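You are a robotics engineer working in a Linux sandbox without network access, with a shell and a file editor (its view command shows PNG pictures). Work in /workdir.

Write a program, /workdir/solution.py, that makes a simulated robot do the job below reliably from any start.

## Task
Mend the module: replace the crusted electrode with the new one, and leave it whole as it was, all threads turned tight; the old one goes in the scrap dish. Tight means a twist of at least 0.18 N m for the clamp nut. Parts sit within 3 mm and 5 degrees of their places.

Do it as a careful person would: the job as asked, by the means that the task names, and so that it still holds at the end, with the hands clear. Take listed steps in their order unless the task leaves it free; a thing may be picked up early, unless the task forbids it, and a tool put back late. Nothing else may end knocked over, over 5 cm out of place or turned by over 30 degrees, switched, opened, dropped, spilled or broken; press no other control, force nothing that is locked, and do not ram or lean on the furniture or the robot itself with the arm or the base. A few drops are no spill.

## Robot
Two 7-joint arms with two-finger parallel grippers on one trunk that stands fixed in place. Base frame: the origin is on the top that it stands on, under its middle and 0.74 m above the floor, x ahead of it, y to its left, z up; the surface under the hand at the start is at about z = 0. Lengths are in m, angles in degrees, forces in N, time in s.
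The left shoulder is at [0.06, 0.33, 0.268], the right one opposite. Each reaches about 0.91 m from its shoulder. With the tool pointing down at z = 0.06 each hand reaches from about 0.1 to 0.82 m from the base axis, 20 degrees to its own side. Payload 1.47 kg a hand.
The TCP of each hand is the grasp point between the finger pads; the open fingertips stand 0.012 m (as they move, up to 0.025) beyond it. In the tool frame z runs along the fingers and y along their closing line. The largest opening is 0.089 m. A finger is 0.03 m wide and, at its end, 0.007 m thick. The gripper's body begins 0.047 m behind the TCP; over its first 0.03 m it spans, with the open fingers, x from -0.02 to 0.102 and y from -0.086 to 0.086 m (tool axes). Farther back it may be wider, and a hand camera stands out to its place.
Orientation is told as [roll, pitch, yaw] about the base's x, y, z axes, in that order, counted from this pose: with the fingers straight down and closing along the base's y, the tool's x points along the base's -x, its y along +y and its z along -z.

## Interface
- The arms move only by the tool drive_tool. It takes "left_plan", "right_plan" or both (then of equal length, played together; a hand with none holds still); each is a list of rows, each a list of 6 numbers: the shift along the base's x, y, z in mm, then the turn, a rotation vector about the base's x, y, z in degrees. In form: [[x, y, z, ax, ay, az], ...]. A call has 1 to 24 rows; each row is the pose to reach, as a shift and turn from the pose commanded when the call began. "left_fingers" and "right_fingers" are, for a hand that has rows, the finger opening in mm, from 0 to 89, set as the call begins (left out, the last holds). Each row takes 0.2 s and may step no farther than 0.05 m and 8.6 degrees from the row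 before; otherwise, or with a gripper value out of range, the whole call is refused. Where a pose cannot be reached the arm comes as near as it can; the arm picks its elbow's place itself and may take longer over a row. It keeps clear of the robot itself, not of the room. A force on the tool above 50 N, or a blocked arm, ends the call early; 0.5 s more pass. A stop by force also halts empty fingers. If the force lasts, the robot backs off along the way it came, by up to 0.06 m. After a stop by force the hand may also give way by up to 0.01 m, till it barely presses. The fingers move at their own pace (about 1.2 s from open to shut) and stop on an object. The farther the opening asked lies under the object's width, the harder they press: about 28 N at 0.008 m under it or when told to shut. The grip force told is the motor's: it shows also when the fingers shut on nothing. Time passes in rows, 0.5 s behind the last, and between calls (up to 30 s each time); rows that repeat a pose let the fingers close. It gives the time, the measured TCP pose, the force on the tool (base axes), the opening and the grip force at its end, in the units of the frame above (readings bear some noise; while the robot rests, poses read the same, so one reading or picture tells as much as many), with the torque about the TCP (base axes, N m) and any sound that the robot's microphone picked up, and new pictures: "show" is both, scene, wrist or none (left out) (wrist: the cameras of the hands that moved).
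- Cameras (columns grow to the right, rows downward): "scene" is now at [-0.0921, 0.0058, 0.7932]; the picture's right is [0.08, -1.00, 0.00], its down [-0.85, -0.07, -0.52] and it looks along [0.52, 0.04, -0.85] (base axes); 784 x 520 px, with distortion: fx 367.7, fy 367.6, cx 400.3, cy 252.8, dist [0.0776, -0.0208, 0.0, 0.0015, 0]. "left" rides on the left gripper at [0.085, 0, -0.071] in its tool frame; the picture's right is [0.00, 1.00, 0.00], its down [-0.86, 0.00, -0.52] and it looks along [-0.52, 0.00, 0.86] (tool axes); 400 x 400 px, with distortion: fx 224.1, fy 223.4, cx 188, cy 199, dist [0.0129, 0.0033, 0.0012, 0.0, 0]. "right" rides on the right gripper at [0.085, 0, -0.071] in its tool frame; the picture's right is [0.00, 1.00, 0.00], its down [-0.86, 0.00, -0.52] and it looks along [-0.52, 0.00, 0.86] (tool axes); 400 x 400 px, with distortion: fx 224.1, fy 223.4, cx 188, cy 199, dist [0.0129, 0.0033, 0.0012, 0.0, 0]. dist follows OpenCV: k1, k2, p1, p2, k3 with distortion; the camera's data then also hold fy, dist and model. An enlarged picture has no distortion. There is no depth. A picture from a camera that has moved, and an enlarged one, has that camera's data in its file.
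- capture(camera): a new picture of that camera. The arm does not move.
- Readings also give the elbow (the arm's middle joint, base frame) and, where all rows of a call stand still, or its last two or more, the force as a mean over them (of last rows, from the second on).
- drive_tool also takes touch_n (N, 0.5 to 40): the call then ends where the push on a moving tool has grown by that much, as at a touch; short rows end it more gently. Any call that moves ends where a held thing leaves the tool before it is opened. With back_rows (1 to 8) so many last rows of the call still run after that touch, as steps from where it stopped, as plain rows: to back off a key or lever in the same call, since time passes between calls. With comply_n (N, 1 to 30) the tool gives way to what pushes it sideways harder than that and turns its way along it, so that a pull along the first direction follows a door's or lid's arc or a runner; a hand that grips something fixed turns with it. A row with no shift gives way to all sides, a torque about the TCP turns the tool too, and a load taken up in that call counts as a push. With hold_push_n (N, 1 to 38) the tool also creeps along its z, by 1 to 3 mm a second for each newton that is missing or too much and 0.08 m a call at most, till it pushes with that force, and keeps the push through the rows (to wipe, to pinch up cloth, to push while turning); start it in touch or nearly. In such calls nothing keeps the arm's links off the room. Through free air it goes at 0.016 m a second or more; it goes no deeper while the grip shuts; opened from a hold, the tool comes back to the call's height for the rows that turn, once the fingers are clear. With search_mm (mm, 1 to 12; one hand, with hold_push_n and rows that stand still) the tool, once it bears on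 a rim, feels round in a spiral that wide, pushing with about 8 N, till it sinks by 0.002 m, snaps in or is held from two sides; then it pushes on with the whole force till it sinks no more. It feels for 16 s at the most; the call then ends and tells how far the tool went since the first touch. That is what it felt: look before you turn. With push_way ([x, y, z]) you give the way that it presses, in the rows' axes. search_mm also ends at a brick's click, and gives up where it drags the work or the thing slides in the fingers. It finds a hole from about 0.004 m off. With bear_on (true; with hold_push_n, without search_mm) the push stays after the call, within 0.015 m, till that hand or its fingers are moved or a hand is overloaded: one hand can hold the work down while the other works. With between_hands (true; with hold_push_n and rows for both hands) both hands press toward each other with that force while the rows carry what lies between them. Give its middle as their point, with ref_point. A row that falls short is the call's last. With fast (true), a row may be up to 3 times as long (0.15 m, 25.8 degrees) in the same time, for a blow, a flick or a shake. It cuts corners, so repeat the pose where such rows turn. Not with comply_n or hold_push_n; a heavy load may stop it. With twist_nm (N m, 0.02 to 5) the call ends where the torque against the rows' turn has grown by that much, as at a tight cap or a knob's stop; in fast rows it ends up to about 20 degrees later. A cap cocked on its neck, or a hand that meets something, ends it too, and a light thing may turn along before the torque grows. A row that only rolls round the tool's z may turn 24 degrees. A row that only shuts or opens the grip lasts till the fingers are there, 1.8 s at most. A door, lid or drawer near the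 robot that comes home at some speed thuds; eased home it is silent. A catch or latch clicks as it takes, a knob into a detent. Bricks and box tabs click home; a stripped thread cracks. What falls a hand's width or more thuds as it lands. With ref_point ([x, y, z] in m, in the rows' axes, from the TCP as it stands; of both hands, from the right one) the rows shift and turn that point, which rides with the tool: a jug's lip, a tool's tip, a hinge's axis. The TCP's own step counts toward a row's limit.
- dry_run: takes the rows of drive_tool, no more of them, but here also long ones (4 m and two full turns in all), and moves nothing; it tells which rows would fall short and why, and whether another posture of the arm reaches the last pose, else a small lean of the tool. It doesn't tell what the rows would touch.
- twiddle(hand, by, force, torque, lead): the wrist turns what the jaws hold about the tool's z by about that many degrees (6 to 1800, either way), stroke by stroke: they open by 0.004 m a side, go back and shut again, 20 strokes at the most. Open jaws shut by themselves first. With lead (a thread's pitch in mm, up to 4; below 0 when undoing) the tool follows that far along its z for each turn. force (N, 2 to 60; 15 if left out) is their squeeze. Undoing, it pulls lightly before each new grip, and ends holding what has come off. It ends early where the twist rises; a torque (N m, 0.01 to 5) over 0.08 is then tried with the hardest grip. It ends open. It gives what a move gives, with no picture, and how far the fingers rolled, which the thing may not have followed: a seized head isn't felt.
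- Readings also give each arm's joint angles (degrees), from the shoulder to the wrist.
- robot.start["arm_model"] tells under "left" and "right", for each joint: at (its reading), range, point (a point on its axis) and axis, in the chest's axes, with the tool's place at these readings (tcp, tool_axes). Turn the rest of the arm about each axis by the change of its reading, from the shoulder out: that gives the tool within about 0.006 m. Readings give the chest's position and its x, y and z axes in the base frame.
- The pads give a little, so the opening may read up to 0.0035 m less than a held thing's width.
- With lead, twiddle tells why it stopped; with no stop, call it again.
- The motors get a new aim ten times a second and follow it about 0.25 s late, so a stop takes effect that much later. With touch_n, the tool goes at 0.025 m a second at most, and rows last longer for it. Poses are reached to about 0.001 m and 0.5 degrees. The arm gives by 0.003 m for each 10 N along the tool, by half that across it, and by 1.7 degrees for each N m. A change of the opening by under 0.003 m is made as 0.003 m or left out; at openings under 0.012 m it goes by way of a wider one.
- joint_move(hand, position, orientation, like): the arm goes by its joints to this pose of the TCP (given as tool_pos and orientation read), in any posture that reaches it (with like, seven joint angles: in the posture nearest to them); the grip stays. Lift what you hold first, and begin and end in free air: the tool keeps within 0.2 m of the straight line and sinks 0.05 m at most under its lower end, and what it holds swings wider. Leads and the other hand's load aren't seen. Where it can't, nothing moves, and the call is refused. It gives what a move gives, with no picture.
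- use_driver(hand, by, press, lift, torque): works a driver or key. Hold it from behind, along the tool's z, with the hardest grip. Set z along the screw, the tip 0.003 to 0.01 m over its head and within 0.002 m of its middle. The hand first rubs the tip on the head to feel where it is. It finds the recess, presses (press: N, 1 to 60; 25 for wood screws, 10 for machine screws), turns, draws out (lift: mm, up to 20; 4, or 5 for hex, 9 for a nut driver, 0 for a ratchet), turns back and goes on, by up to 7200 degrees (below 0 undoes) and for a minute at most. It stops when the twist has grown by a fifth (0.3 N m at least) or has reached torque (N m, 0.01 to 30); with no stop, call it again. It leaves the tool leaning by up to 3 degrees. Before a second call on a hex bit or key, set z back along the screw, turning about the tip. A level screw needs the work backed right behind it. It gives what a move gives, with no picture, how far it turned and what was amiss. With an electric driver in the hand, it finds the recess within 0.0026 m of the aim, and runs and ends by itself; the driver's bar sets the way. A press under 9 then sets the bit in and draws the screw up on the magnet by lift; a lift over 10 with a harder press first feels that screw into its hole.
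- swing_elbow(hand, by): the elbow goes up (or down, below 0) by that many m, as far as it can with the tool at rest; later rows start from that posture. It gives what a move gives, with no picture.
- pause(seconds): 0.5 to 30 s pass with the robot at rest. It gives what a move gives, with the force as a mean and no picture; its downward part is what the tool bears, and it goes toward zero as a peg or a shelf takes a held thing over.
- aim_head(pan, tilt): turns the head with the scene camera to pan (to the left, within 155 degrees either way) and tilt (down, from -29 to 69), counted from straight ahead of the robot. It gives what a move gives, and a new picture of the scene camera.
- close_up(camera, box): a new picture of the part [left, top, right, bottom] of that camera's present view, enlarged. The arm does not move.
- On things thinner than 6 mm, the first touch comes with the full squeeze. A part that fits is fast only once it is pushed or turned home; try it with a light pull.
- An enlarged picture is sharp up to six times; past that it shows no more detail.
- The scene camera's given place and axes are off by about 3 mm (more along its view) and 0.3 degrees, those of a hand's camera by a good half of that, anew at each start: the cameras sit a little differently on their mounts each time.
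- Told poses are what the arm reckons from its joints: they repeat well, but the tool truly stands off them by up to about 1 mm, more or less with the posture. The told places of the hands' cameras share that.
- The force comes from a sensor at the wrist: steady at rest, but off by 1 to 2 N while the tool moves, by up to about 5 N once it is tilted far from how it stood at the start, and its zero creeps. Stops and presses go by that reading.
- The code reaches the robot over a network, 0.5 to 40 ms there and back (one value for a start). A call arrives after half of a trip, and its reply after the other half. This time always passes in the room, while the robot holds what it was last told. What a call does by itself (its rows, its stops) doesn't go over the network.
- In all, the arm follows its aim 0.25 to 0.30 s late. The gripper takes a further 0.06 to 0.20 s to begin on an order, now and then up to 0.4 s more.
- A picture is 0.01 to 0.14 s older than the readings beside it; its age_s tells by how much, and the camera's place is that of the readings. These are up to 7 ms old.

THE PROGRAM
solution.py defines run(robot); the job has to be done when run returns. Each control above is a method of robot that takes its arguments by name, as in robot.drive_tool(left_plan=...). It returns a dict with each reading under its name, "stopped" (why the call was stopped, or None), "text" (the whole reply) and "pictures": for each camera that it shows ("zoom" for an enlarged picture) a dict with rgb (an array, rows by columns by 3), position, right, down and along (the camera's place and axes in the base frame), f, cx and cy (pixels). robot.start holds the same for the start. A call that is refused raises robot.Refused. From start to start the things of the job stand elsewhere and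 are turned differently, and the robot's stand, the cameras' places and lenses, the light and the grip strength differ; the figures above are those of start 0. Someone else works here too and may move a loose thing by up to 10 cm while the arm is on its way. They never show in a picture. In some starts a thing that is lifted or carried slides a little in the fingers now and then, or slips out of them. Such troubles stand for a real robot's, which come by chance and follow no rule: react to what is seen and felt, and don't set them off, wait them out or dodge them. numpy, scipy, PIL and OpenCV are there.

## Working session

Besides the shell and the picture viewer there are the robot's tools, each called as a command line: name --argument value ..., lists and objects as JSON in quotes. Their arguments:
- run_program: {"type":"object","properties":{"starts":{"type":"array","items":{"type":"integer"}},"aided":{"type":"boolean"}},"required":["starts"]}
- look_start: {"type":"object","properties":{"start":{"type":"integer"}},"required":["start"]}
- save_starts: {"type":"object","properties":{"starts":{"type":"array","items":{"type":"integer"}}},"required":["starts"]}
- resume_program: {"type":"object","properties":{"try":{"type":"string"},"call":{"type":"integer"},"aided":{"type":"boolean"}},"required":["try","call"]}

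Start 0 reads:
time: 0.0
left_tool_pos: [0.4393, 0.1472, 0.2892]
left_orientation: [0.0, 0.0, 0.0]
left_contact_force: [0.0, 0.0, 0.0]
left_wrist_torque: [0.01, 0.01, 0.0]
left_finger_gap: 0.0889
left_grasp_force: 0.0
left_joint angles: [83.7, -18.8, -50.9, 118.3, -15.0, 74.4, -141.4]
left_elbow: [0.0941, 0.397, 0.5561]
right_tool_pos: [0.3401, -0.1939, 0.3473]
right_orientation: [0.0, 0.0, 0.0]
right_contact_force: [-0.1, 0.0, -0.2]
right_wrist_torque: [-0.01, -0.02, 0.0]
right_finger_gap: 0.0889
right_grasp_force: 0.1
right_joint angles: [62.8, -37.1, -25.4, 126.2, -15.0, 88.1, -137.4]
right_elbow: [0.016, -0.4639, 0.5299]
chest position: [-0.0001, 0.0, 0.268]
chest axes: [[1.0, -0.0004, 0.0], [0.0004, 1.0, 0.0], [0.0, 0.0, 1.0]]
head pan, tilt: [4.9, 58.7]
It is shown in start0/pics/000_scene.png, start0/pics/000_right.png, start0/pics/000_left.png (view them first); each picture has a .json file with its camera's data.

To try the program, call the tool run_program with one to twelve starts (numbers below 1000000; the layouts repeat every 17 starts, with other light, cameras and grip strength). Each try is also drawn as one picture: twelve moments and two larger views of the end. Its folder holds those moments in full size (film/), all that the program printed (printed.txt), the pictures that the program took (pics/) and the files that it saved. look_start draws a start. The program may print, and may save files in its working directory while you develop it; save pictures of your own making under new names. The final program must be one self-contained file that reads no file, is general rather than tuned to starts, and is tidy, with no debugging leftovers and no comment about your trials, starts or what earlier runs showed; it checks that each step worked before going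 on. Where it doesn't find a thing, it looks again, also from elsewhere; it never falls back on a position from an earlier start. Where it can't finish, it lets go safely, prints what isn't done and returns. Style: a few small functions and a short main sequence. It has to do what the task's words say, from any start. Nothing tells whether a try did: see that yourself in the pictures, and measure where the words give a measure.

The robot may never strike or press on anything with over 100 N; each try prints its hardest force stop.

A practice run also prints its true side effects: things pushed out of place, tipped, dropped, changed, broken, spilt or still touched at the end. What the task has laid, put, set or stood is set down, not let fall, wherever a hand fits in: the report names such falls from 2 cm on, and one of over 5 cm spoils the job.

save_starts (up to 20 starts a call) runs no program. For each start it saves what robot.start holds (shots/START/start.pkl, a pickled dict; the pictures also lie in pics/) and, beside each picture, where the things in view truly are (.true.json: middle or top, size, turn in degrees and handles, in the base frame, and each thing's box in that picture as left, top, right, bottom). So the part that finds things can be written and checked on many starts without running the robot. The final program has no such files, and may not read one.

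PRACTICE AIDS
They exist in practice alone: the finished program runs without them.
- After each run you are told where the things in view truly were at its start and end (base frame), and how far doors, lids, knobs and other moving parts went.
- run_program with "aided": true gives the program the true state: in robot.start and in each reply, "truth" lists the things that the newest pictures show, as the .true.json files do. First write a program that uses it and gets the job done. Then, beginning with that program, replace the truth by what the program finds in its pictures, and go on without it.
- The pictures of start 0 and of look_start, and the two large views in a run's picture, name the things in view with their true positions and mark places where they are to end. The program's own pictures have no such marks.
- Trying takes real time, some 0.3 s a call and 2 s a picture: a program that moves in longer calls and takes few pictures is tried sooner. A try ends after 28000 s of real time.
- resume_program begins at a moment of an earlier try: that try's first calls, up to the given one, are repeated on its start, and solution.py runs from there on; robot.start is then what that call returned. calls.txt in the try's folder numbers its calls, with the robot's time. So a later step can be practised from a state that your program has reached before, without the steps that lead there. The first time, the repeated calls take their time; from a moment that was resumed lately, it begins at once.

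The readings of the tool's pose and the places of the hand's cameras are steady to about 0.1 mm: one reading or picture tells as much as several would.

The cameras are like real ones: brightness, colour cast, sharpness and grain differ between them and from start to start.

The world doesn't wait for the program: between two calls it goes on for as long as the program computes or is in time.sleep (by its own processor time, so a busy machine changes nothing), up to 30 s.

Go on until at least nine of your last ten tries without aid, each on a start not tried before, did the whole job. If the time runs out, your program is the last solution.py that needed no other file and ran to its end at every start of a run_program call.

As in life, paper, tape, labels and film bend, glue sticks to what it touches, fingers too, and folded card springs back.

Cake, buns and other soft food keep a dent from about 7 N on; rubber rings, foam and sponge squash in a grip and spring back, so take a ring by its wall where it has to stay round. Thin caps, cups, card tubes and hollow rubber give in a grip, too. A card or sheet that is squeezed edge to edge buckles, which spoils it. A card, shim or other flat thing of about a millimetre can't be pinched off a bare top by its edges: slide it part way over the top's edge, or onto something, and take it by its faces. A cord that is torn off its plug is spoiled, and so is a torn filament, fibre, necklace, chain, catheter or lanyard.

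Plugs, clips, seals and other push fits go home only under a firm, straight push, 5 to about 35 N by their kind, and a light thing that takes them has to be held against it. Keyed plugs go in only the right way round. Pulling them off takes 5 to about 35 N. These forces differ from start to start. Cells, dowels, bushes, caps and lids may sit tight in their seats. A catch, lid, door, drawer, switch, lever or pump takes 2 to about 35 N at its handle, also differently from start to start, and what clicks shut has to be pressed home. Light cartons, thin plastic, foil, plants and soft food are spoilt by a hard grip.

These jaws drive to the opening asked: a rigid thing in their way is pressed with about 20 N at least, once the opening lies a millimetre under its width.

```bash
cd /workdir; ls -laR . | head -50; cat start0/pics/*.json
```

```text
.:
total 16
drwxr-xr-x  4 agent agent 4096 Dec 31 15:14 .
drwxr-xr-x 22 root  root  4096 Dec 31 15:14 ..
drwxr-xr-x  2 agent agent 4096 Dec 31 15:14 pics
drwxr-xr-x  3 agent agent 4096 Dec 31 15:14 start0

./pics:
total 8
drwxr-xr-x 2 agent agent 4096 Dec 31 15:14 .
drwxr-xr-x 4 agent agent 4096 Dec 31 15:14 ..

./start0:
total 12
drwxr-xr-x 3 agent agent 4096 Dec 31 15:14 .
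drwxr-xr-x 4 agent agent 4096 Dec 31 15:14 ..
drwxr-xr-x 2 agent agent 4096 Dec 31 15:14 pics

./start0/pics:
total 1028
drwxr-xr-x 2 agent agent   4096 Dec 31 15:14 .
drwxr-xr-x 3 agent agent   4096 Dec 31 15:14 ..
-rw-r--r-- 1 agent agent    266 Jan  1  1970 000_left.json
-rw-r--r-- 1 agent agent 217523 Jan  1  1970 000_left.png
-rw-r--r-- 1 agent agent    271 Jan  1  1970 000_right.json
-rw-r--r-- 1 agent agent 234177 Jan  1  1970 000_right.png
-rw-r--r-- 1 agent agent    273 Jan  1  1970 000_scene.json
-rw-r--r-- 1 agent agent 570793 Jan  1  1970 000_scene.png
{"position": [0.354, 0.1474, 0.3595], "right": [-0.0015, 1.0, -0.0009], "down": [0.8566, 0.0017, 0.5161], "along": [0.5161, 0.0, -0.8566], "f": 224.1, "cx": 188.0, "cy": 199.0, "fy": 223.4, "dist": [0.0129, 0.0033, 0.0012, 0.0, 0], "model": "radial", "age_s": 0.053}{"position": [0.2551, -0.1938, 0.4182], "right": [-0.0001, 1.0, 0.0008], "down": [0.8563, -0.0003, 0.5164], "along": [0.5164, 0.0007, -0.8563], "f": 224.1, "cx": 188.0, "cy": 199.0, "fy": 223.4, "dist": [0.0129, 0.0033, 0.0012, 0.0, 0], "model": "radial", "age_s": 0.025}{"position": [-0.0921, 0.0058, 0.7932], "right": [0.0849, -0.9964, 0.0], "down": [-0.8512, -0.0725, -0.5198], "along": [0.5179, 0.0441, -0.8543], "f": 367.7, "cx": 400.3, "cy": 252.8, "fy": 367.6, "dist": [0.0776, -0.0208, 0.0, 0.0015, 0], "model": "radial", "age_s": 0.03}
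```

View /workdir/start0/pics/000_scene.png

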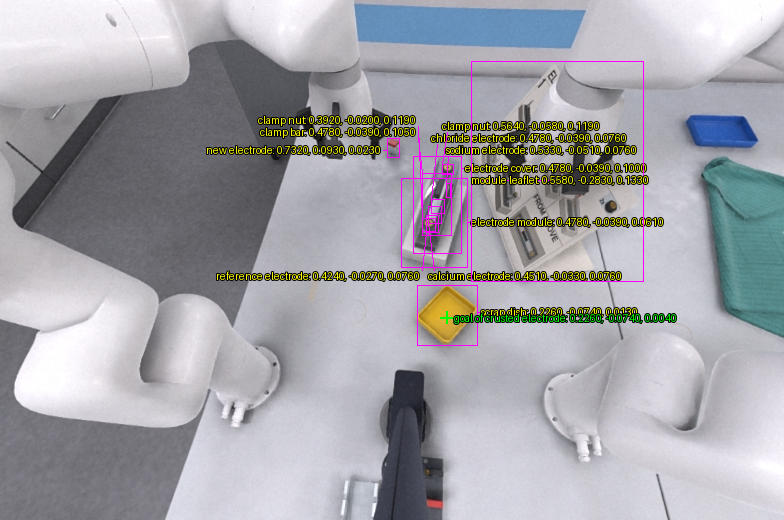

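View /workdir/start0/pics/000_right.png

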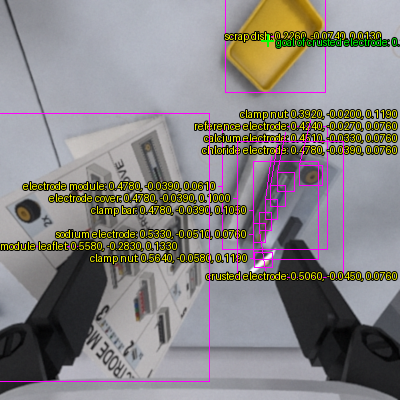

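View /workdir/start0/pics/000_left.png

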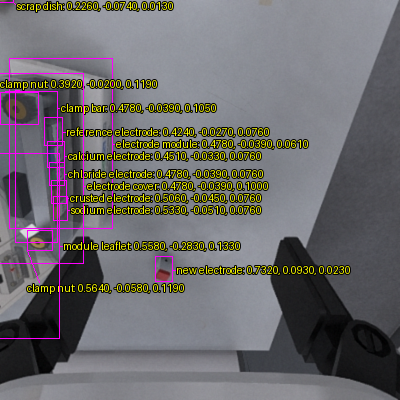

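save_starts --starts '[0,1,2,3,4,5,6,7,8,9,10,11,12,13,14,15,16]'

```text
shots/0: start.pkl, pics/000_scene.true.json, pics/000_right.true.json, pics/000_left.true.json
shots/1: start.pkl, pics/000_scene.true.json, pics/000_right.true.json, pics/000_left.true.json
shots/2: start.pkl, pics/000_scene.true.json, pics/000_right.true.json, pics/000_left.true.json
shots/3: start.pkl, pics/000_scene.true.json, pics/000_right.true.json, pics/000_left.true.json
shots/4: start.pkl, pics/000_scene.true.json, pics/000_right.true.json, pics/000_left.true.json
shots/5: start.pkl, pics/000_scene.true.json, pics/000_right.true.json, pics/000_left.true.json
shots/6: start.pkl, pics/000_scene.true.json, pics/000_right.true.json, pics/000_left.true.json
shots/7: start.pkl, pics/000_scene.true.json, pics/000_right.true.json, pics/000_left.true.json
shots/8: start.pkl, pics/000_scene.true.json, pics/000_right.true.json, pics/000_left.true.json
shots/9: start.pkl, pics/000_scene.true.json, pics/000_right.true.json, pics/000_left.true.json
shots/10: start.pkl, pics/000_scene.true.json, pics/000_right.true.json, pics/000_left.true.json
shots/11: start.pkl, pics/000_scene.true.json, pics/000_right.true.json, pics/000_left.true.json
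shots/12: start.pkl, pics/000_scene.true.json, pics/000_right.true.json, pics/000_left.true.json
shots/13: start.pkl, pics/000_scene.true.json, pics/000_right.true.json, pics/000_left.true.json
shots/14: start.pkl, pics/000_scene.true.json, pics/000_right.true.json, pics/000_left.true.json
shots/15: start.pkl, pics/000_scene.true.json, pics/000_right.true.json, pics/000_left.true.json
shots/16: start.pkl, pics/000_scene.true.json, pics/000_right.true.json, pics/000_left.true.json
```

```bash
cd /workdir; ls -R shots | head -30; cat shots/0/pics/*scene*.true.json; nproc; free -g; python3 -c "import cv2, scipy, numpy; print(cv2.__version__, scipy.__version__, numpy.__version__)"; pip list 2>/dev/null
```

```text
shots:
0
1
10
11
12
13
14
15
16
2
3
4
5
6
7
8
9

shots/0:
pics
start.pkl

shots/0/pics:
000_left.json
000_left.png
000_left.true.json
000_right.json
000_right.png
000_right.true.json
{"time_s": 0.0, "things": [{"name": "electrode module", "centre": [0.478, -0.039, 0.061], "size": [0.24, 0.11, 0.122], "yaw": 167.0, "tilt": 0, "foot_top_z": [0.0, 0.122], "box": [401, 178, 467, 267]}, {"name": "sodium electrode", "centre": [0.533, -0.051, 0.076], "size": [0.022, 0.026, 0.046], "yaw": 167.0, "tilt": 0, "foot_top_z": [0.053, 0.099], "box": [446, 183, 450, 197]}, {"name": "new electrode", "centre": [0.732, 0.093, 0.023], "size": [0.022, 0.026, 0.046], "yaw": -27.0, "tilt": 0, "foot_top_z": [0.0, 0.046], "box": [387, 138, 399, 157]}, {"name": "chloride electrode", "centre": [0.478, -0.039, 0.076], "size": [0.022, 0.026, 0.046], "yaw": 167.0, "tilt": 0, "foot_top_z": [0.053, 0.099], "box": [431, 199, 444, 213]}, {"name": "calcium electrode", "centre": [0.451, -0.033, 0.076], "size": [0.022, 0.026, 0.046], "yaw": 167.0, "tilt": 0, "foot_top_z": [0.053, 0.099], "box": [428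, 206, 441, 223]}, {"name": "reference electrode", "centre": [0.424, -0.027, 0.076], "size": [0.022, 0.026, 0.046], "yaw": 167.0, "tilt": 0, "foot_top_z": [0.053, 0.099], "box": [426, 215, 438, 232]}, {"name": "clamp bar", "centre": [0.478, -0.039, 0.105], "size": [0.2, 0.02, 0.012], "yaw": 167.0, "tilt": 0, "foot_top_z": [0.099, 0.111], "box": [422, 173, 451, 235]}, {"name": "clamp nut", "centre": [0.564, -0.058, 0.119], "size": [0.028, 0.028, 0.016], "yaw": 167.0, "tilt": 0, "foot_top_z": [0.111, 0.127], "box": [442, 164, 453, 174]}, {"name": "clamp nut", "centre": [0.392, -0.02, 0.119], "size": [0.028, 0.028, 0.016], "yaw": 167.0, "tilt": 0, "foot_top_z": [0.111, 0.127], "box": [422, 218, 435, 231]}, {"name": "electrode cover", "centre": [0.478, -0.039, 0.1], "size": [0.22, 0.056, 0.11], "yaw": 167.0, "tilt": 0, "foot_top_z": [0.045, 0.155], "box": [413, 156, 461, 253]}, {"name": "crusted electrode", "centre": [0.506, -0.045, 0.076], "size": [0.022, 0.026, 0.046], "yaw": 167.0, "tilt": 0, "foot_top_z": [0.053, 0.099]}, {"name": "dish", "top": [0.226, -0.074, 0.004], "size": [0.104, 0.084], "yaw": 142.0}, {"name": "module leaflet", "centre": [0.558, -0.283, 0.133], "size": [0.42, 0.193, 0.265], "yaw": -166.0, "tilt": 0, "foot_top_z": [0.0, 0.265], "box": [471, 61, 643, 281]}, {"name": "scrap dish", "centre": [0.226, -0.074, 0.013], "size": [0.11, 0.09, 0.025], "yaw": 142.0, "tilt": 0, "foot_top_z": [0.0, 0.025], "box": [417, 285, 477, 345]}]}2
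               total        used        free      shared  buff/cache   available
Mem:               3           0           3           0           0           3
Swap:              0           0           0
4.12.0 1.16.1 2.3.5
```

```bash
cd /workdir; cat > /tmp/a.py <<'E'
import json,glob,pickle
for s in range(17):
    d=json.load(open(f'shots/{s}/pics/000_scene.true.json'))
    print('---',s)
    for t in d['things']:
        print('  ',t['name'],t.get('centre',t.get('top')),t['size'],t['yaw'])
d=pickle.load(open('shots/0/start.pkl','rb'))
for k,v in d.items():
    if k=='pictures':
        for c,p in v.items(): print(c,{a:(b if a!='rgb' else b.shape) for a,b in p.items()})
    else: print(k,v)
E
python3 /tmp/a.py
python3 - <<'E'
from PIL import Image
ims=[Image.open(f'/workdir/shots/{s}/pics/000_scene.png') for s in range(17)]
for k in range(0,17,6):
    W=Image.new('RGB',(784*2,520*3))
    for i,im in enumerate(ims[k:k+6]): W.paste(im,((i%2)*784,(i//2)*520))
    W.save(f'/tmp/m{k}.png')
E
```

```text
--- 0
   electrode module [0.478, -0.039, 0.061] [0.24, 0.11, 0.122] 167.0
   sodium electrode [0.533, -0.051, 0.076] [0.022, 0.026, 0.046] 167.0
   new electrode [0.732, 0.093, 0.023] [0.022, 0.026, 0.046] -27.0
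   chloride electrode [0.478, -0.039, 0.076] [0.022, 0.026, 0.046] 167.0
   calcium electrode [0.451, -0.033, 0.076] [0.022, 0.026, 0.046] 167.0
   reference electrode [0.424, -0.027, 0.076] [0.022, 0.026, 0.046] 167.0
   clamp bar [0.478, -0.039, 0.105] [0.2, 0.02, 0.012] 167.0
   clamp nut [0.564, -0.058, 0.119] [0.028, 0.028, 0.016] 167.0
   clamp nut [0.392, -0.02, 0.119] [0.028, 0.028, 0.016] 167.0
   electrode cover [0.478, -0.039, 0.1] [0.22, 0.056, 0.11] 167.0
   crusted electrode [0.506, -0.045, 0.076] [0.022, 0.026, 0.046] 167.0
   dish [0.226, -0.074, 0.004] [0.104, 0.084] 142.0
   module leaflet [0.558, -0.283, 0.133] [0.42, 0.193, 0.265] -166.0
   scrap dish [0.226, -0.074, 0.013] [0.11, 0.09, 0.025] 142.0
--- 1
   electrode module [0.6, -0.156, 0.061] [0.24, 0.11, 0.122] 110.0
   sodium electrode [0.62, -0.208, 0.076] [0.022, 0.026, 0.046] 110.0
   new electrode [0.608, -0.347, 0.023] [0.022, 0.026, 0.046] 44.0
   chloride electrode [0.6, -0.156, 0.076] [0.022, 0.026, 0.046] 110.0
   calcium electrode [0.591, -0.129, 0.076] [0.022, 0.026, 0.046] 110.0
   reference electrode [0.581, -0.103, 0.076] [0.022, 0.026, 0.046] 110.0
   clamp bar [0.6, -0.156, 0.105] [0.2, 0.02, 0.012] 110.0
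   clamp nut [0.631, -0.238, 0.119] [0.028, 0.028, 0.016] 110.0
   clamp nut [0.57, -0.073, 0.119] [0.028, 0.028, 0.016] 110.0
   electrode cover [0.6, -0.156, 0.1] [0.22, 0.056, 0.11] 110.0
   crusted electrode [0.61, -0.182, 0.076] [0.022, 0.026, 0.046] 110.0
   dish [0.556, 0.083, 0.004] [0.104, 0.084] -12.0
   module leaflet [0.416, -0.205, 0.133] [0.42, 0.193, 0.265] 92.0
   scrap dish [0.556, 0.083, 0.013] [0.11, 0.09, 0.025] -12.0
--- 2
   electrode module [0.342, 0.414, 0.061] [0.24, 0.11, 0.122] 166.0
   sodium electrode [0.396, 0.4, 0.076] [0.022, 0.026, 0.046] 166.0
   new electrode [0.518, 0.438, 0.023] [0.022, 0.026, 0.046] -36.0
   chloride electrode [0.342, 0.414, 0.076] [0.022, 0.026, 0.046] 166.0
   calcium electrode [0.314, 0.421, 0.076] [0.022, 0.026, 0.046] 166.0
   reference electrode [0.287, 0.427, 0.076] [0.022, 0.026, 0.046] 166.0
   clamp bar [0.342, 0.414, 0.105] [0.2, 0.02, 0.012] 166.0
   clamp nut [0.427, 0.392, 0.119] [0.028, 0.028, 0.016] 166.0
   clamp nut [0.256, 0.435, 0.119] [0.028, 0.028, 0.016] 166.0
   electrode cover [0.342, 0.414, 0.1] [0.22, 0.056, 0.11] 166.0
   crusted electrode [0.369, 0.407, 0.076] [0.022, 0.026, 0.046] 166.0
   dish [0.259, 0.161, 0.004] [0.104, 0.084] -178.0
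   module leaflet [0.521, 0.004, 0.133] [0.42, 0.193, 0.265] -138.0
   scrap dish [0.259, 0.161, 0.013] [0.11, 0.09, 0.025] -178.0
--- 3
   electrode module [0.585, -0.003, 0.061] [0.24, 0.11, 0.122] 148.0
   sodium electrode [0.632, -0.033, 0.076] [0.022, 0.026, 0.046] 148.0
   new electrode [0.745, 0.125, 0.023] [0.022, 0.026, 0.046] -98.0
   chloride electrode [0.585, -0.003, 0.076] [0.022, 0.026, 0.046] 148.0
   calcium electrode [0.561, 0.012, 0.076] [0.022, 0.026, 0.046] 148.0
   reference electrode [0.538, 0.026, 0.076] [0.022, 0.026, 0.046] 148.0
   clamp bar [0.585, -0.003, 0.105] [0.2, 0.02, 0.012] 148.0
   clamp nut [0.659, -0.051, 0.119] [0.028, 0.028, 0.016] 148.0
   clamp nut [0.51, 0.044, 0.119] [0.028, 0.028, 0.016] 148.0
   electrode cover [0.585, -0.003, 0.1] [0.22, 0.056, 0.11] 148.0
   crusted electrode [0.608, -0.018, 0.076] [0.022, 0.026, 0.046] 148.0
   dish [0.295, 0.094, 0.004] [0.104, 0.084] -69.0
   scrap dish [0.295, 0.094, 0.013] [0.11, 0.09, 0.025] -69.0
   module leaflet [0.546, -0.279, 0.133] [0.42, 0.193, 0.265] -169.0
--- 4
   electrode module [0.209, 0.074, 0.061] [0.24, 0.11, 0.122] -142.0
   sodium electrode [0.253, 0.108, 0.076] [0.022, 0.026, 0.046] -142.0
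   new electrode [0.189, 0.37, 0.023] [0.022, 0.026, 0.046] -36.0
   chloride electrode [0.209, 0.074, 0.076] [0.022, 0.026, 0.046] -142.0
   calcium electrode [0.187, 0.057, 0.076] [0.022, 0.026, 0.046] -142.0
   reference electrode [0.164, 0.04, 0.076] [0.022, 0.026, 0.046] -142.0
   clamp bar [0.209, 0.074, 0.105] [0.2, 0.02, 0.012] -142.0
   clamp nut [0.279, 0.128, 0.119] [0.028, 0.028, 0.016] -142.0
   clamp nut [0.139, 0.02, 0.119] [0.028, 0.028, 0.016] -142.0
   electrode cover [0.209, 0.074, 0.1] [0.22, 0.056, 0.11] -142.0
   crusted electrode [0.231, 0.091, 0.076] [0.022, 0.026, 0.046] -142.0
   dish [0.202, -0.192, 0.004] [0.104, 0.084] -83.0
   module leaflet [0.497, 0.09, 0.133] [0.42, 0.193, 0.265] -82.0
   scrap dish [0.202, -0.192, 0.013] [0.11, 0.09, 0.025] -83.0
--- 5
   electrode module [0.387, 0.332, 0.061] [0.24, 0.11, 0.122] -152.0
   sodium electrode [0.436, 0.358, 0.076] [0.022, 0.026, 0.046] -152.0
   new electrode [0.221, 0.503, 0.023] [0.022, 0.026, 0.046] -107.0
   chloride electrode [0.387, 0.332, 0.076] [0.022, 0.026, 0.046] -152.0
   calcium electrode [0.362, 0.319, 0.076] [0.022, 0.026, 0.046] -152.0
   reference electrode [0.337, 0.306, 0.076] [0.022, 0.026, 0.046] -152.0
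   clamp bar [0.387, 0.332, 0.105] [0.2, 0.02, 0.012] -152.0
   clamp nut [0.465, 0.373, 0.119] [0.028, 0.028, 0.016] -152.0
   clamp nut [0.309, 0.291, 0.119] [0.028, 0.028, 0.016] -152.0
   electrode cover [0.387, 0.332, 0.1] [0.22, 0.056, 0.11] -152.0
   crusted electrode [0.412, 0.345, 0.076] [0.022, 0.026, 0.046] -152.0
   dish [0.168, 0.116, 0.004] [0.104, 0.084] 168.0
   module leaflet [0.413, -0.001, 0.133] [0.42, 0.193, 0.265] -129.0
   scrap dish [0.168, 0.116, 0.013] [0.11, 0.09, 0.025] 168.0
--- 6
   electrode module [0.361, 0.211, 0.061] [0.24, 0.11, 0.122] -120.0
   sodium electrode [0.388, 0.26, 0.076] [0.022, 0.026, 0.046] -120.0
   new electrode [0.534, 0.315, 0.023] [0.022, 0.026, 0.046] 70.0
   chloride electrode [0.361, 0.211, 0.076] [0.022, 0.026, 0.046] -120.0
   calcium electrode [0.347, 0.187, 0.076] [0.022, 0.026, 0.046] -120.0
   reference electrode [0.333, 0.162, 0.076] [0.022, 0.026, 0.046] -120.0
   clamp bar [0.36, 0.211, 0.105] [0.2, 0.02, 0.012] -120.0
   clamp nut [0.404, 0.287, 0.119] [0.028, 0.028, 0.016] -120.0
   clamp nut [0.317, 0.135, 0.119] [0.028, 0.028, 0.016] -120.0
   electrode cover [0.361, 0.211, 0.1] [0.22, 0.056, 0.11] -120.0
   crusted electrode [0.374, 0.235, 0.076] [0.022, 0.026, 0.046] -120.0
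   dish [0.201, -0.086, 0.004] [0.104, 0.084] -136.0
   module leaflet [0.502, -0.034, 0.133] [0.42, 0.193, 0.265] -131.0
   scrap dish [0.201, -0.086, 0.013] [0.11, 0.09, 0.025] -136.0
--- 7
   electrode module [0.457, 0.087, 0.061] [0.24, 0.11, 0.122] 171.0
   sodium electrode [0.512, 0.078, 0.076] [0.022, 0.026, 0.046] 171.0
   new electrode [0.741, 0.162, 0.023] [0.022, 0.026, 0.046] -174.0
   chloride electrode [0.457, 0.087, 0.076] [0.022, 0.026, 0.046] 171.0
   calcium electrode [0.429, 0.091, 0.076] [0.022, 0.026, 0.046] 171.0
   reference electrode [0.401, 0.096, 0.076] [0.022, 0.026, 0.046] 171.0
   clamp bar [0.457, 0.087, 0.105] [0.2, 0.02, 0.012] 171.0
   clamp nut [0.544, 0.073, 0.119] [0.028, 0.028, 0.016] 171.0
   clamp nut [0.37, 0.101, 0.119] [0.028, 0.028, 0.016] 171.0
   electrode cover [0.457, 0.087, 0.1] [0.22, 0.056, 0.11] 171.0
   crusted electrode [0.484, 0.083, 0.076] [0.022, 0.026, 0.046] 171.0
   dish [0.161, 0.083, 0.004] [0.104, 0.084] 163.0
   module leaflet [0.418, -0.18, 0.133] [0.42, 0.193, 0.265] 161.0
   scrap dish [0.161, 0.083, 0.013] [0.11, 0.09, 0.025] 163.0
--- 8
   electrode module [0.276, 0.19, 0.061] [0.24, 0.11, 0.122] -157.0
   sodium electrode [0.328, 0.212, 0.076] [0.022, 0.026, 0.046] -157.0
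   new electrode [0.336, 0.394, 0.023] [0.022, 0.026, 0.046] -100.0
   chloride electrode [0.276, 0.19, 0.076] [0.022, 0.026, 0.046] -157.0
   calcium electrode [0.251, 0.179, 0.076] [0.022, 0.026, 0.046] -157.0
   clamp bar [0.276, 0.19, 0.105] [0.2, 0.02, 0.012] -157.0
   clamp nut [0.357, 0.224, 0.119] [0.028, 0.028, 0.016] -157.0
   clamp nut [0.196, 0.155, 0.119] [0.028, 0.028, 0.016] -157.0
   electrode cover [0.276, 0.19, 0.1] [0.22, 0.056, 0.11] -157.0
   crusted electrode [0.302, 0.201, 0.076] [0.022, 0.026, 0.046] -157.0
   dish [0.144, -0.028, 0.004] [0.104, 0.084] -158.0
   module leaflet [0.466, -0.047, 0.133] [0.42, 0.193, 0.265] -146.0
   scrap dish [0.144, -0.028, 0.013] [0.11, 0.09, 0.025] -158.0
--- 9
   electrode module [0.279, 0.176, 0.061] [0.24, 0.11, 0.122] -102.0
   sodium electrode [0.291, 0.23, 0.076] [0.022, 0.026, 0.046] -102.0
   chloride electrode [0.279, 0.176, 0.076] [0.022, 0.026, 0.046] -102.0
   calcium electrode [0.274, 0.148, 0.076] [0.022, 0.026, 0.046] -102.0
   reference electrode [0.268, 0.121, 0.076] [0.022, 0.026, 0.046] -102.0
   clamp bar [0.279, 0.176, 0.105] [0.2, 0.02, 0.012] -102.0
   clamp nut [0.298, 0.262, 0.119] [0.028, 0.028, 0.016] -102.0
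   clamp nut [0.261, 0.09, 0.119] [0.028, 0.028, 0.016] -102.0
   electrode cover [0.279, 0.176, 0.1] [0.22, 0.056, 0.11] -102.0
   crusted electrode [0.285, 0.203, 0.076] [0.022, 0.026, 0.046] -102.0
   dish [0.226, -0.174, 0.004] [0.104, 0.084] -119.0
   module leaflet [0.515, 0.025, 0.133] [0.42, 0.193, 0.265] -97.0
--- 10
   electrode module [0.237, 0.072, 0.061] [0.24, 0.11, 0.122] -127.0
   sodium electrode [0.27, 0.117, 0.076] [0.022, 0.026, 0.046] -127.0
   new electrode [0.01, -0.149, 0.023] [0.022, 0.026, 0.046] 4.0
   chloride electrode [0.237, 0.072, 0.076] [0.022, 0.026, 0.046] -127.0
   calcium electrode [0.22, 0.049, 0.076] [0.022, 0.026, 0.046] -127.0
   reference electrode [0.204, 0.027, 0.076] [0.022, 0.026, 0.046] -127.0
   clamp bar [0.237, 0.072, 0.105] [0.2, 0.02, 0.012] -127.0
   clamp nut [0.29, 0.142, 0.119] [0.028, 0.028, 0.016] -127.0
   clamp nut [0.185, 0.001, 0.119] [0.028, 0.028, 0.016] -127.0
   electrode cover [0.237, 0.072, 0.1] [0.22, 0.056, 0.11] -127.0
   crusted electrode [0.254, 0.094, 0.076] [0.022, 0.026, 0.046] -127.0
   dish [0.221, -0.215, 0.004] [0.104, 0.084] -85.0
   module leaflet [0.512, -0.109, 0.133] [0.42, 0.193, 0.265] -93.0
   scrap dish [0.221, -0.215, 0.013] [0.11, 0.09, 0.025] -85.0
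--- 11
   electrode module [0.235, 0.104, 0.061] [0.24, 0.11, 0.122] -125.0
   sodium electrode [0.267, 0.149, 0.076] [0.022, 0.026, 0.046] -125.0
   new electrode [0.25, 0.305, 0.023] [0.022, 0.026, 0.046] 123.0
   chloride electrode [0.235, 0.104, 0.076] [0.022, 0.026, 0.046] -125.0
   calcium electrode [0.218, 0.081, 0.076] [0.022, 0.026, 0.046] -125.0
   reference electrode [0.202, 0.058, 0.076] [0.022, 0.026, 0.046] -125.0
   clamp bar [0.234, 0.104, 0.105] [0.2, 0.02, 0.012] -125.0
   clamp nut [0.285, 0.176, 0.119] [0.028, 0.028, 0.016] -125.0
   clamp nut [0.184, 0.032, 0.119] [0.028, 0.028, 0.016] -125.0
   electrode cover [0.235, 0.104, 0.1] [0.22, 0.056, 0.11] -125.0
   crusted electrode [0.251, 0.127, 0.076] [0.022, 0.026, 0.046] -125.0
   dish [0.203, -0.178, 0.004] [0.104, 0.084] -71.0
   module leaflet [0.515, 0.218, 0.133] [0.42, 0.193, 0.265] -88.0
--- 12
   electrode module [0.171, -0.092, 0.061] [0.24, 0.11, 0.122] -88.0
   sodium electrode [0.169, -0.036, 0.076] [0.022, 0.026, 0.046] -88.0
   new electrode [0.182, 0.113, 0.023] [0.022, 0.026, 0.046] 97.0
   chloride electrode [0.171, -0.092, 0.076] [0.022, 0.026, 0.046] -88.0
   calcium electrode [0.172, -0.12, 0.076] [0.022, 0.026, 0.046] -88.0
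   reference electrode [0.173, -0.148, 0.076] [0.022, 0.026, 0.046] -88.0
   clamp bar [0.171, -0.092, 0.105] [0.2, 0.02, 0.012] -88.0
   clamp nut [0.168, -0.004, 0.119] [0.028, 0.028, 0.016] -88.0
   clamp nut [0.174, -0.18, 0.119] [0.028, 0.028, 0.016] -88.0
   electrode cover [0.171, -0.092, 0.1] [0.22, 0.056, 0.11] -88.0
   crusted electrode [0.17, -0.064, 0.076] [0.022, 0.026, 0.046] -88.0
   dish [0.289, -0.304, 0.004] [0.104, 0.084] 137.0
   module leaflet [0.548, -0.325, 0.133] [0.42, 0.193, 0.265] -70.0
   black electrode plate [0.34, -0.777, 0.038] [0.008, 0.056, 0.067] -90.0
   scrap dish [0.289, -0.304, 0.013] [0.11, 0.09, 0.025] 137.0
   red electrode plate [0.34, -0.819, 0.038] [0.008, 0.056, 0.067] -90.0
--- 13
   electrode module [0.534, 0.06, 0.061] [0.24, 0.11, 0.122] 168.0
   sodium electrode [0.589, 0.048, 0.076] [0.022, 0.026, 0.046] 168.0
   new electrode [0.854, 0.133, 0.023] [0.022, 0.026, 0.046] 51.0
   chloride electrode [0.534, 0.06, 0.076] [0.022, 0.026, 0.046] 168.0
   calcium electrode [0.507, 0.066, 0.076] [0.022, 0.026, 0.046] 168.0
   reference electrode [0.479, 0.072, 0.076] [0.022, 0.026, 0.046] 168.0
   clamp bar [0.534, 0.06, 0.105] [0.2, 0.02, 0.012] 168.0
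   clamp nut [0.62, 0.041, 0.119] [0.028, 0.028, 0.016] 168.0
   clamp nut [0.448, 0.079, 0.119] [0.028, 0.028, 0.016] 168.0
   electrode cover [0.534, 0.06, 0.1] [0.22, 0.056, 0.11] 168.0
   crusted electrode [0.561, 0.054, 0.076] [0.022, 0.026, 0.046] 168.0
   dish [0.282, 0.16, 0.004] [0.104, 0.084] -94.0
   scrap dish [0.282, 0.16, 0.013] [0.11, 0.09, 0.025] -94.0
   module leaflet [0.574, -0.183, 0.133] [0.42, 0.193, 0.265] 177.0
--- 14
   electrode module [0.475, 0.149, 0.061] [0.24, 0.11, 0.122] -156.0
   sodium electrode [0.526, 0.172, 0.076] [0.022, 0.026, 0.046] -156.0
   new electrode [0.849, -0.05, 0.023] [0.022, 0.026, 0.046] -171.0
   chloride electrode [0.475, 0.149, 0.076] [0.022, 0.026, 0.046] -156.0
   calcium electrode [0.45, 0.137, 0.076] [0.022, 0.026, 0.046] -156.0
   reference electrode [0.424, 0.126, 0.076] [0.022, 0.026, 0.046] -156.0
   clamp bar [0.475, 0.149, 0.105] [0.2, 0.02, 0.012] -156.0
   clamp nut [0.555, 0.185, 0.119] [0.028, 0.028, 0.016] -156.0
   clamp nut [0.395, 0.113, 0.119] [0.028, 0.028, 0.016] -156.0
   electrode cover [0.475, 0.149, 0.1] [0.22, 0.056, 0.11] -156.0
   crusted electrode [0.501, 0.16, 0.076] [0.022, 0.026, 0.046] -156.0
   dish [0.161, 0.047, 0.004] [0.104, 0.084] 174.0
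   module leaflet [0.445, -0.264, 0.133] [0.42, 0.193, 0.265] -162.0
   scrap dish [0.161, 0.047, 0.013] [0.11, 0.09, 0.025] 174.0
--- 15
   electrode module [0.416, 0.22, 0.061] [0.24, 0.11, 0.122] -91.0
   sodium electrode [0.417, 0.276, 0.076] [0.022, 0.026, 0.046] -91.0
   new electrode [0.481, 0.434, 0.023] [0.022, 0.026, 0.046] 67.0
   chloride electrode [0.416, 0.22, 0.076] [0.022, 0.026, 0.046] -91.0
   calcium electrode [0.416, 0.192, 0.076] [0.022, 0.026, 0.046] -91.0
   reference electrode [0.415, 0.164, 0.076] [0.022, 0.026, 0.046] -91.0
   clamp bar [0.416, 0.22, 0.105] [0.2, 0.02, 0.012] -91.0
   clamp nut [0.418, 0.308, 0.119] [0.028, 0.028, 0.016] -91.0
   clamp nut [0.415, 0.132, 0.119] [0.028, 0.028, 0.016] -91.0
   electrode cover [0.416, 0.22, 0.1] [0.22, 0.056, 0.11] -91.0
   crusted electrode [0.417, 0.248, 0.076] [0.022, 0.026, 0.046] -91.0
   dish [0.16, -0.024, 0.004] [0.104, 0.084] -154.0
   module leaflet [0.498, -0.061, 0.133] [0.42, 0.193, 0.265] -138.0
   scrap dish [0.16, -0.024, 0.013] [0.11, 0.09, 0.025] -154.0
--- 16
   electrode module [0.463, -0.09, 0.061] [0.24, 0.11, 0.122] 8.0
   sodium electrode [0.407, -0.097, 0.076] [0.022, 0.026, 0.046] 8.0
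   new electrode [0.116, -0.159, 0.023] [0.022, 0.026, 0.046] -14.0
   chloride electrode [0.463, -0.09, 0.076] [0.022, 0.026, 0.046] 8.0
   calcium electrode [0.491, -0.086, 0.076] [0.022, 0.026, 0.046] 8.0
   reference electrode [0.518, -0.082, 0.076] [0.022, 0.026, 0.046] 8.0
   clamp bar [0.463, -0.09, 0.105] [0.2, 0.02, 0.012] 8.0
   clamp nut [0.376, -0.102, 0.119] [0.028, 0.028, 0.016] 8.0
   clamp nut [0.55, -0.078, 0.119] [0.028, 0.028, 0.016] 8.0
   electrode cover [0.463, -0.09, 0.1] [0.22, 0.056, 0.11] 8.0
   crusted electrode [0.435, -0.094, 0.076] [0.022, 0.026, 0.046] 8.0
   dish [0.677, 0.073, 0.004] [0.104, 0.084] -32.0
   module leaflet [0.343, 0.15, 0.133] [0.42, 0.193, 0.265] 13.0
   scrap dish [0.677, 0.073, 0.013] [0.11, 0.09, 0.025] -32.0
stopped None
text time: 0.0
left_tool_pos: [0.4393, 0.1472, 0.2892]
left_orientation: [0.0, 0.0, 0.0]
left_contact_force: [0.0, 0.0, 0.0]
left_wrist_torque: [0.01, 0.01, 0.0]
left_finger_gap: 0.0889
left_grasp_force: 0.0
left_joint angles: [83.7, -18.8, -50.9, 118.3, -15.0, 74.4, -141.4]
left_elbow: [0.0941, 0.397, 0.5561]
right_tool_pos: [0.3401, -0.1939, 0.3473]
right_orientation: [0.0, 0.0, 0.0]
right_contact_force: [-0.1, 0.0, -0.2]
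right_wrist_torque: [-0.01, -0.02, 0.0]
right_finger_gap: 0.0889
right_grasp_force: 0.1
right_joint angles: [62.8, -37.1, -25.4, 126.2, -15.0, 88.1, -137.4]
right_elbow: [0.016, -0.4639, 0.5299]
chest position: [-0.0001, 0.0, 0.268]
chest axes: [[1.0, -0.0004, 0.0], [0.0004, 1.0, 0.0], [0.0, 0.0, 1.0]]
head pan, tilt: [4.9, 58.7]
time 0.0
left_tool_pos [0.4393, 0.1472, 0.2892]
left_orientation [0.0, 0.0, 0.0]
left_contact_force [0.0, 0.0, 0.0]
left_wrist_torque [0.01, 0.01, 0.0]
left_finger_gap 0.0889
left_grasp_force 0.0
left_joint angles [83.7, -18.8, -50.9, 118.3, -15.0, 74.4, -141.4]
left_elbow [0.0941, 0.397, 0.5561]
right_tool_pos [0.3401, -0.1939, 0.3473]
right_orientation [0.0, 0.0, 0.0]
right_contact_force [-0.1, 0.0, -0.2]
right_wrist_torque [-0.01, -0.02, 0.0]
right_finger_gap 0.0889
right_grasp_force 0.1
right_joint angles [62.8, -37.1, -25.4, 126.2, -15.0, 88.1, -137.4]
right_elbow [0.016, -0.4639, 0.5299]
chest position [-0.0001, 0.0, 0.268]
chest axes [[1.0, -0.0004, 0.0], [0.0004, 1.0, 0.0], [0.0, 0.0, 1.0]]
head pan, tilt [4.9, 58.7]
scene {'position': array([-0.0921,  0.0058,  0.7932]), 'right': array([ 0.0849, -0.9964,  0.    ]), 'down': array([-0.8512, -0.0725, -0.5198]), 'along': array([ 0.5179,  0.0441, -0.8543]), 'f': 367.7, 'cx': 400.3, 'cy': 252.8, 'fy': 367.6, 'dist': array([ 0.0776, -0.0208,  0.    ,  0.0015,  0.    ]), 'model': 'radial', 'age_s': 0.03, 'rgb': (520, 784, 3)}
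right {'position': array([ 0.2551, -0.1938,  0.4182]), 'right': array([-1.e-04,  1.e+00,  8.e-04]), 'down': array([ 8.563e-01, -3.000e-04,  5.164e-01]), 'along': array([ 5.164e-01,  7.000e-04, -8.563e-01]), 'f': 224.1, 'cx': 188.0, 'cy': 199.0, 'fy': 223.4, 'dist': array([0.0129, 0.0033, 0.0012, 0.    , 0.    ]), 'model': 'radial', 'age_s': 0.025, 'rgb': (400, 400, 3)}
left {'position': array([0.354 , 0.1474, 0.3595]), 'right': array([-1.5e-03,  1.0e+00, -9.0e-04]), 'down': array([0.8566, 0.0017, 0.5161]), 'along': array([ 0.5161,  0.    , -0.8566]), 'f': 224.1, 'cx': 188.0, 'cy': 199.0, 'fy': 223.4, 'dist': array([0.0129, 0.0033, 0.0012, 0.    , 0.    ]), 'model': 'radial', 'age_s': 0.053, 'rgb': (400, 400, 3)}
arm_model {'left': {'at': [83.71, -18.81, -50.85, 118.29, -15.01, 74.38, -141.41], 'range': [[-175.0, 175.0], [-116.0, 118.0], [-175.0, 175.0], [-3.0, 181.0], [-175.0, 175.0], [-95.0, 178.0], [-175.0, 175.0]], 'point': [[0.06, 0.33, 0.0], [0.06, 0.33, 0.0], [0.0496, 0.4239, 0.2774], [0.0935, 0.3972, 0.2881], [0.3798, 0.1948, 0.2679], [0.3798, 0.1948, 0.2679], [0.4392, 0.1474, 0.1709]], 'axis': [[0.0, 0.0, -1.0], [0.994, 0.1096, 0.0], [0.0354, -0.3205, -0.9466], [0.5471, 0.7989, -0.2501], [-0.7532, 0.6001, 0.2693], [0.623, 0.7822, -0.0007], [0.0005, 0.0005, 1.0]], 'slides': [False, False, False, False, False, False, False], 'tcp': [0.4392, 0.1474, 0.0211], 'tool_axes': [[-1.0, -0.0011, 0.0005], [-0.0011, 1.0, -0.0005], [-0.0005, -0.0005, -1.0]]}, 'right': {'at': [62.81, -37.08, -25.42, 126.23, -14.97, 88.12, -137.45], 'range': [[-175.0, 175.0], [-116.0, 118.0], [-175.0, 175.0], [-3.0, 181.0], [-175.0, 175.0], [-95.0, 178.0], [-175.0, 175.0]], 'point': [[0.06, -0.33, 0.0], [0.06, -0.33, 0.0], [-0.0207, -0.4871, 0.2338], [0.0166, -0.4638, 0.2624], [0.2842, -0.2455,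 0.3261], [0.2842, -0.2455, 0.3261], [0.3402, -0.194, 0.2292]], 'axis': [[0.0, 0.0, 1.0], [-0.8895, 0.4569, 0.0], [-0.2754, -0.5363, 0.7978], [-0.6469, 0.7173, 0.2588], [0.7364, 0.6758, -0.0323], [-0.6761, 0.7368, 0.0006], [0.0, 0.0008, -1.0]], 'slides': [False, False, False, False, False, False, False], 'tcp': [0.3402, -0.1939, 0.0794], 'tool_axes': [[-1.0, 0.0002, 0.0], [0.0002, 1.0, 0.0008], [0.0, 0.0008, -1.0]]}}
```

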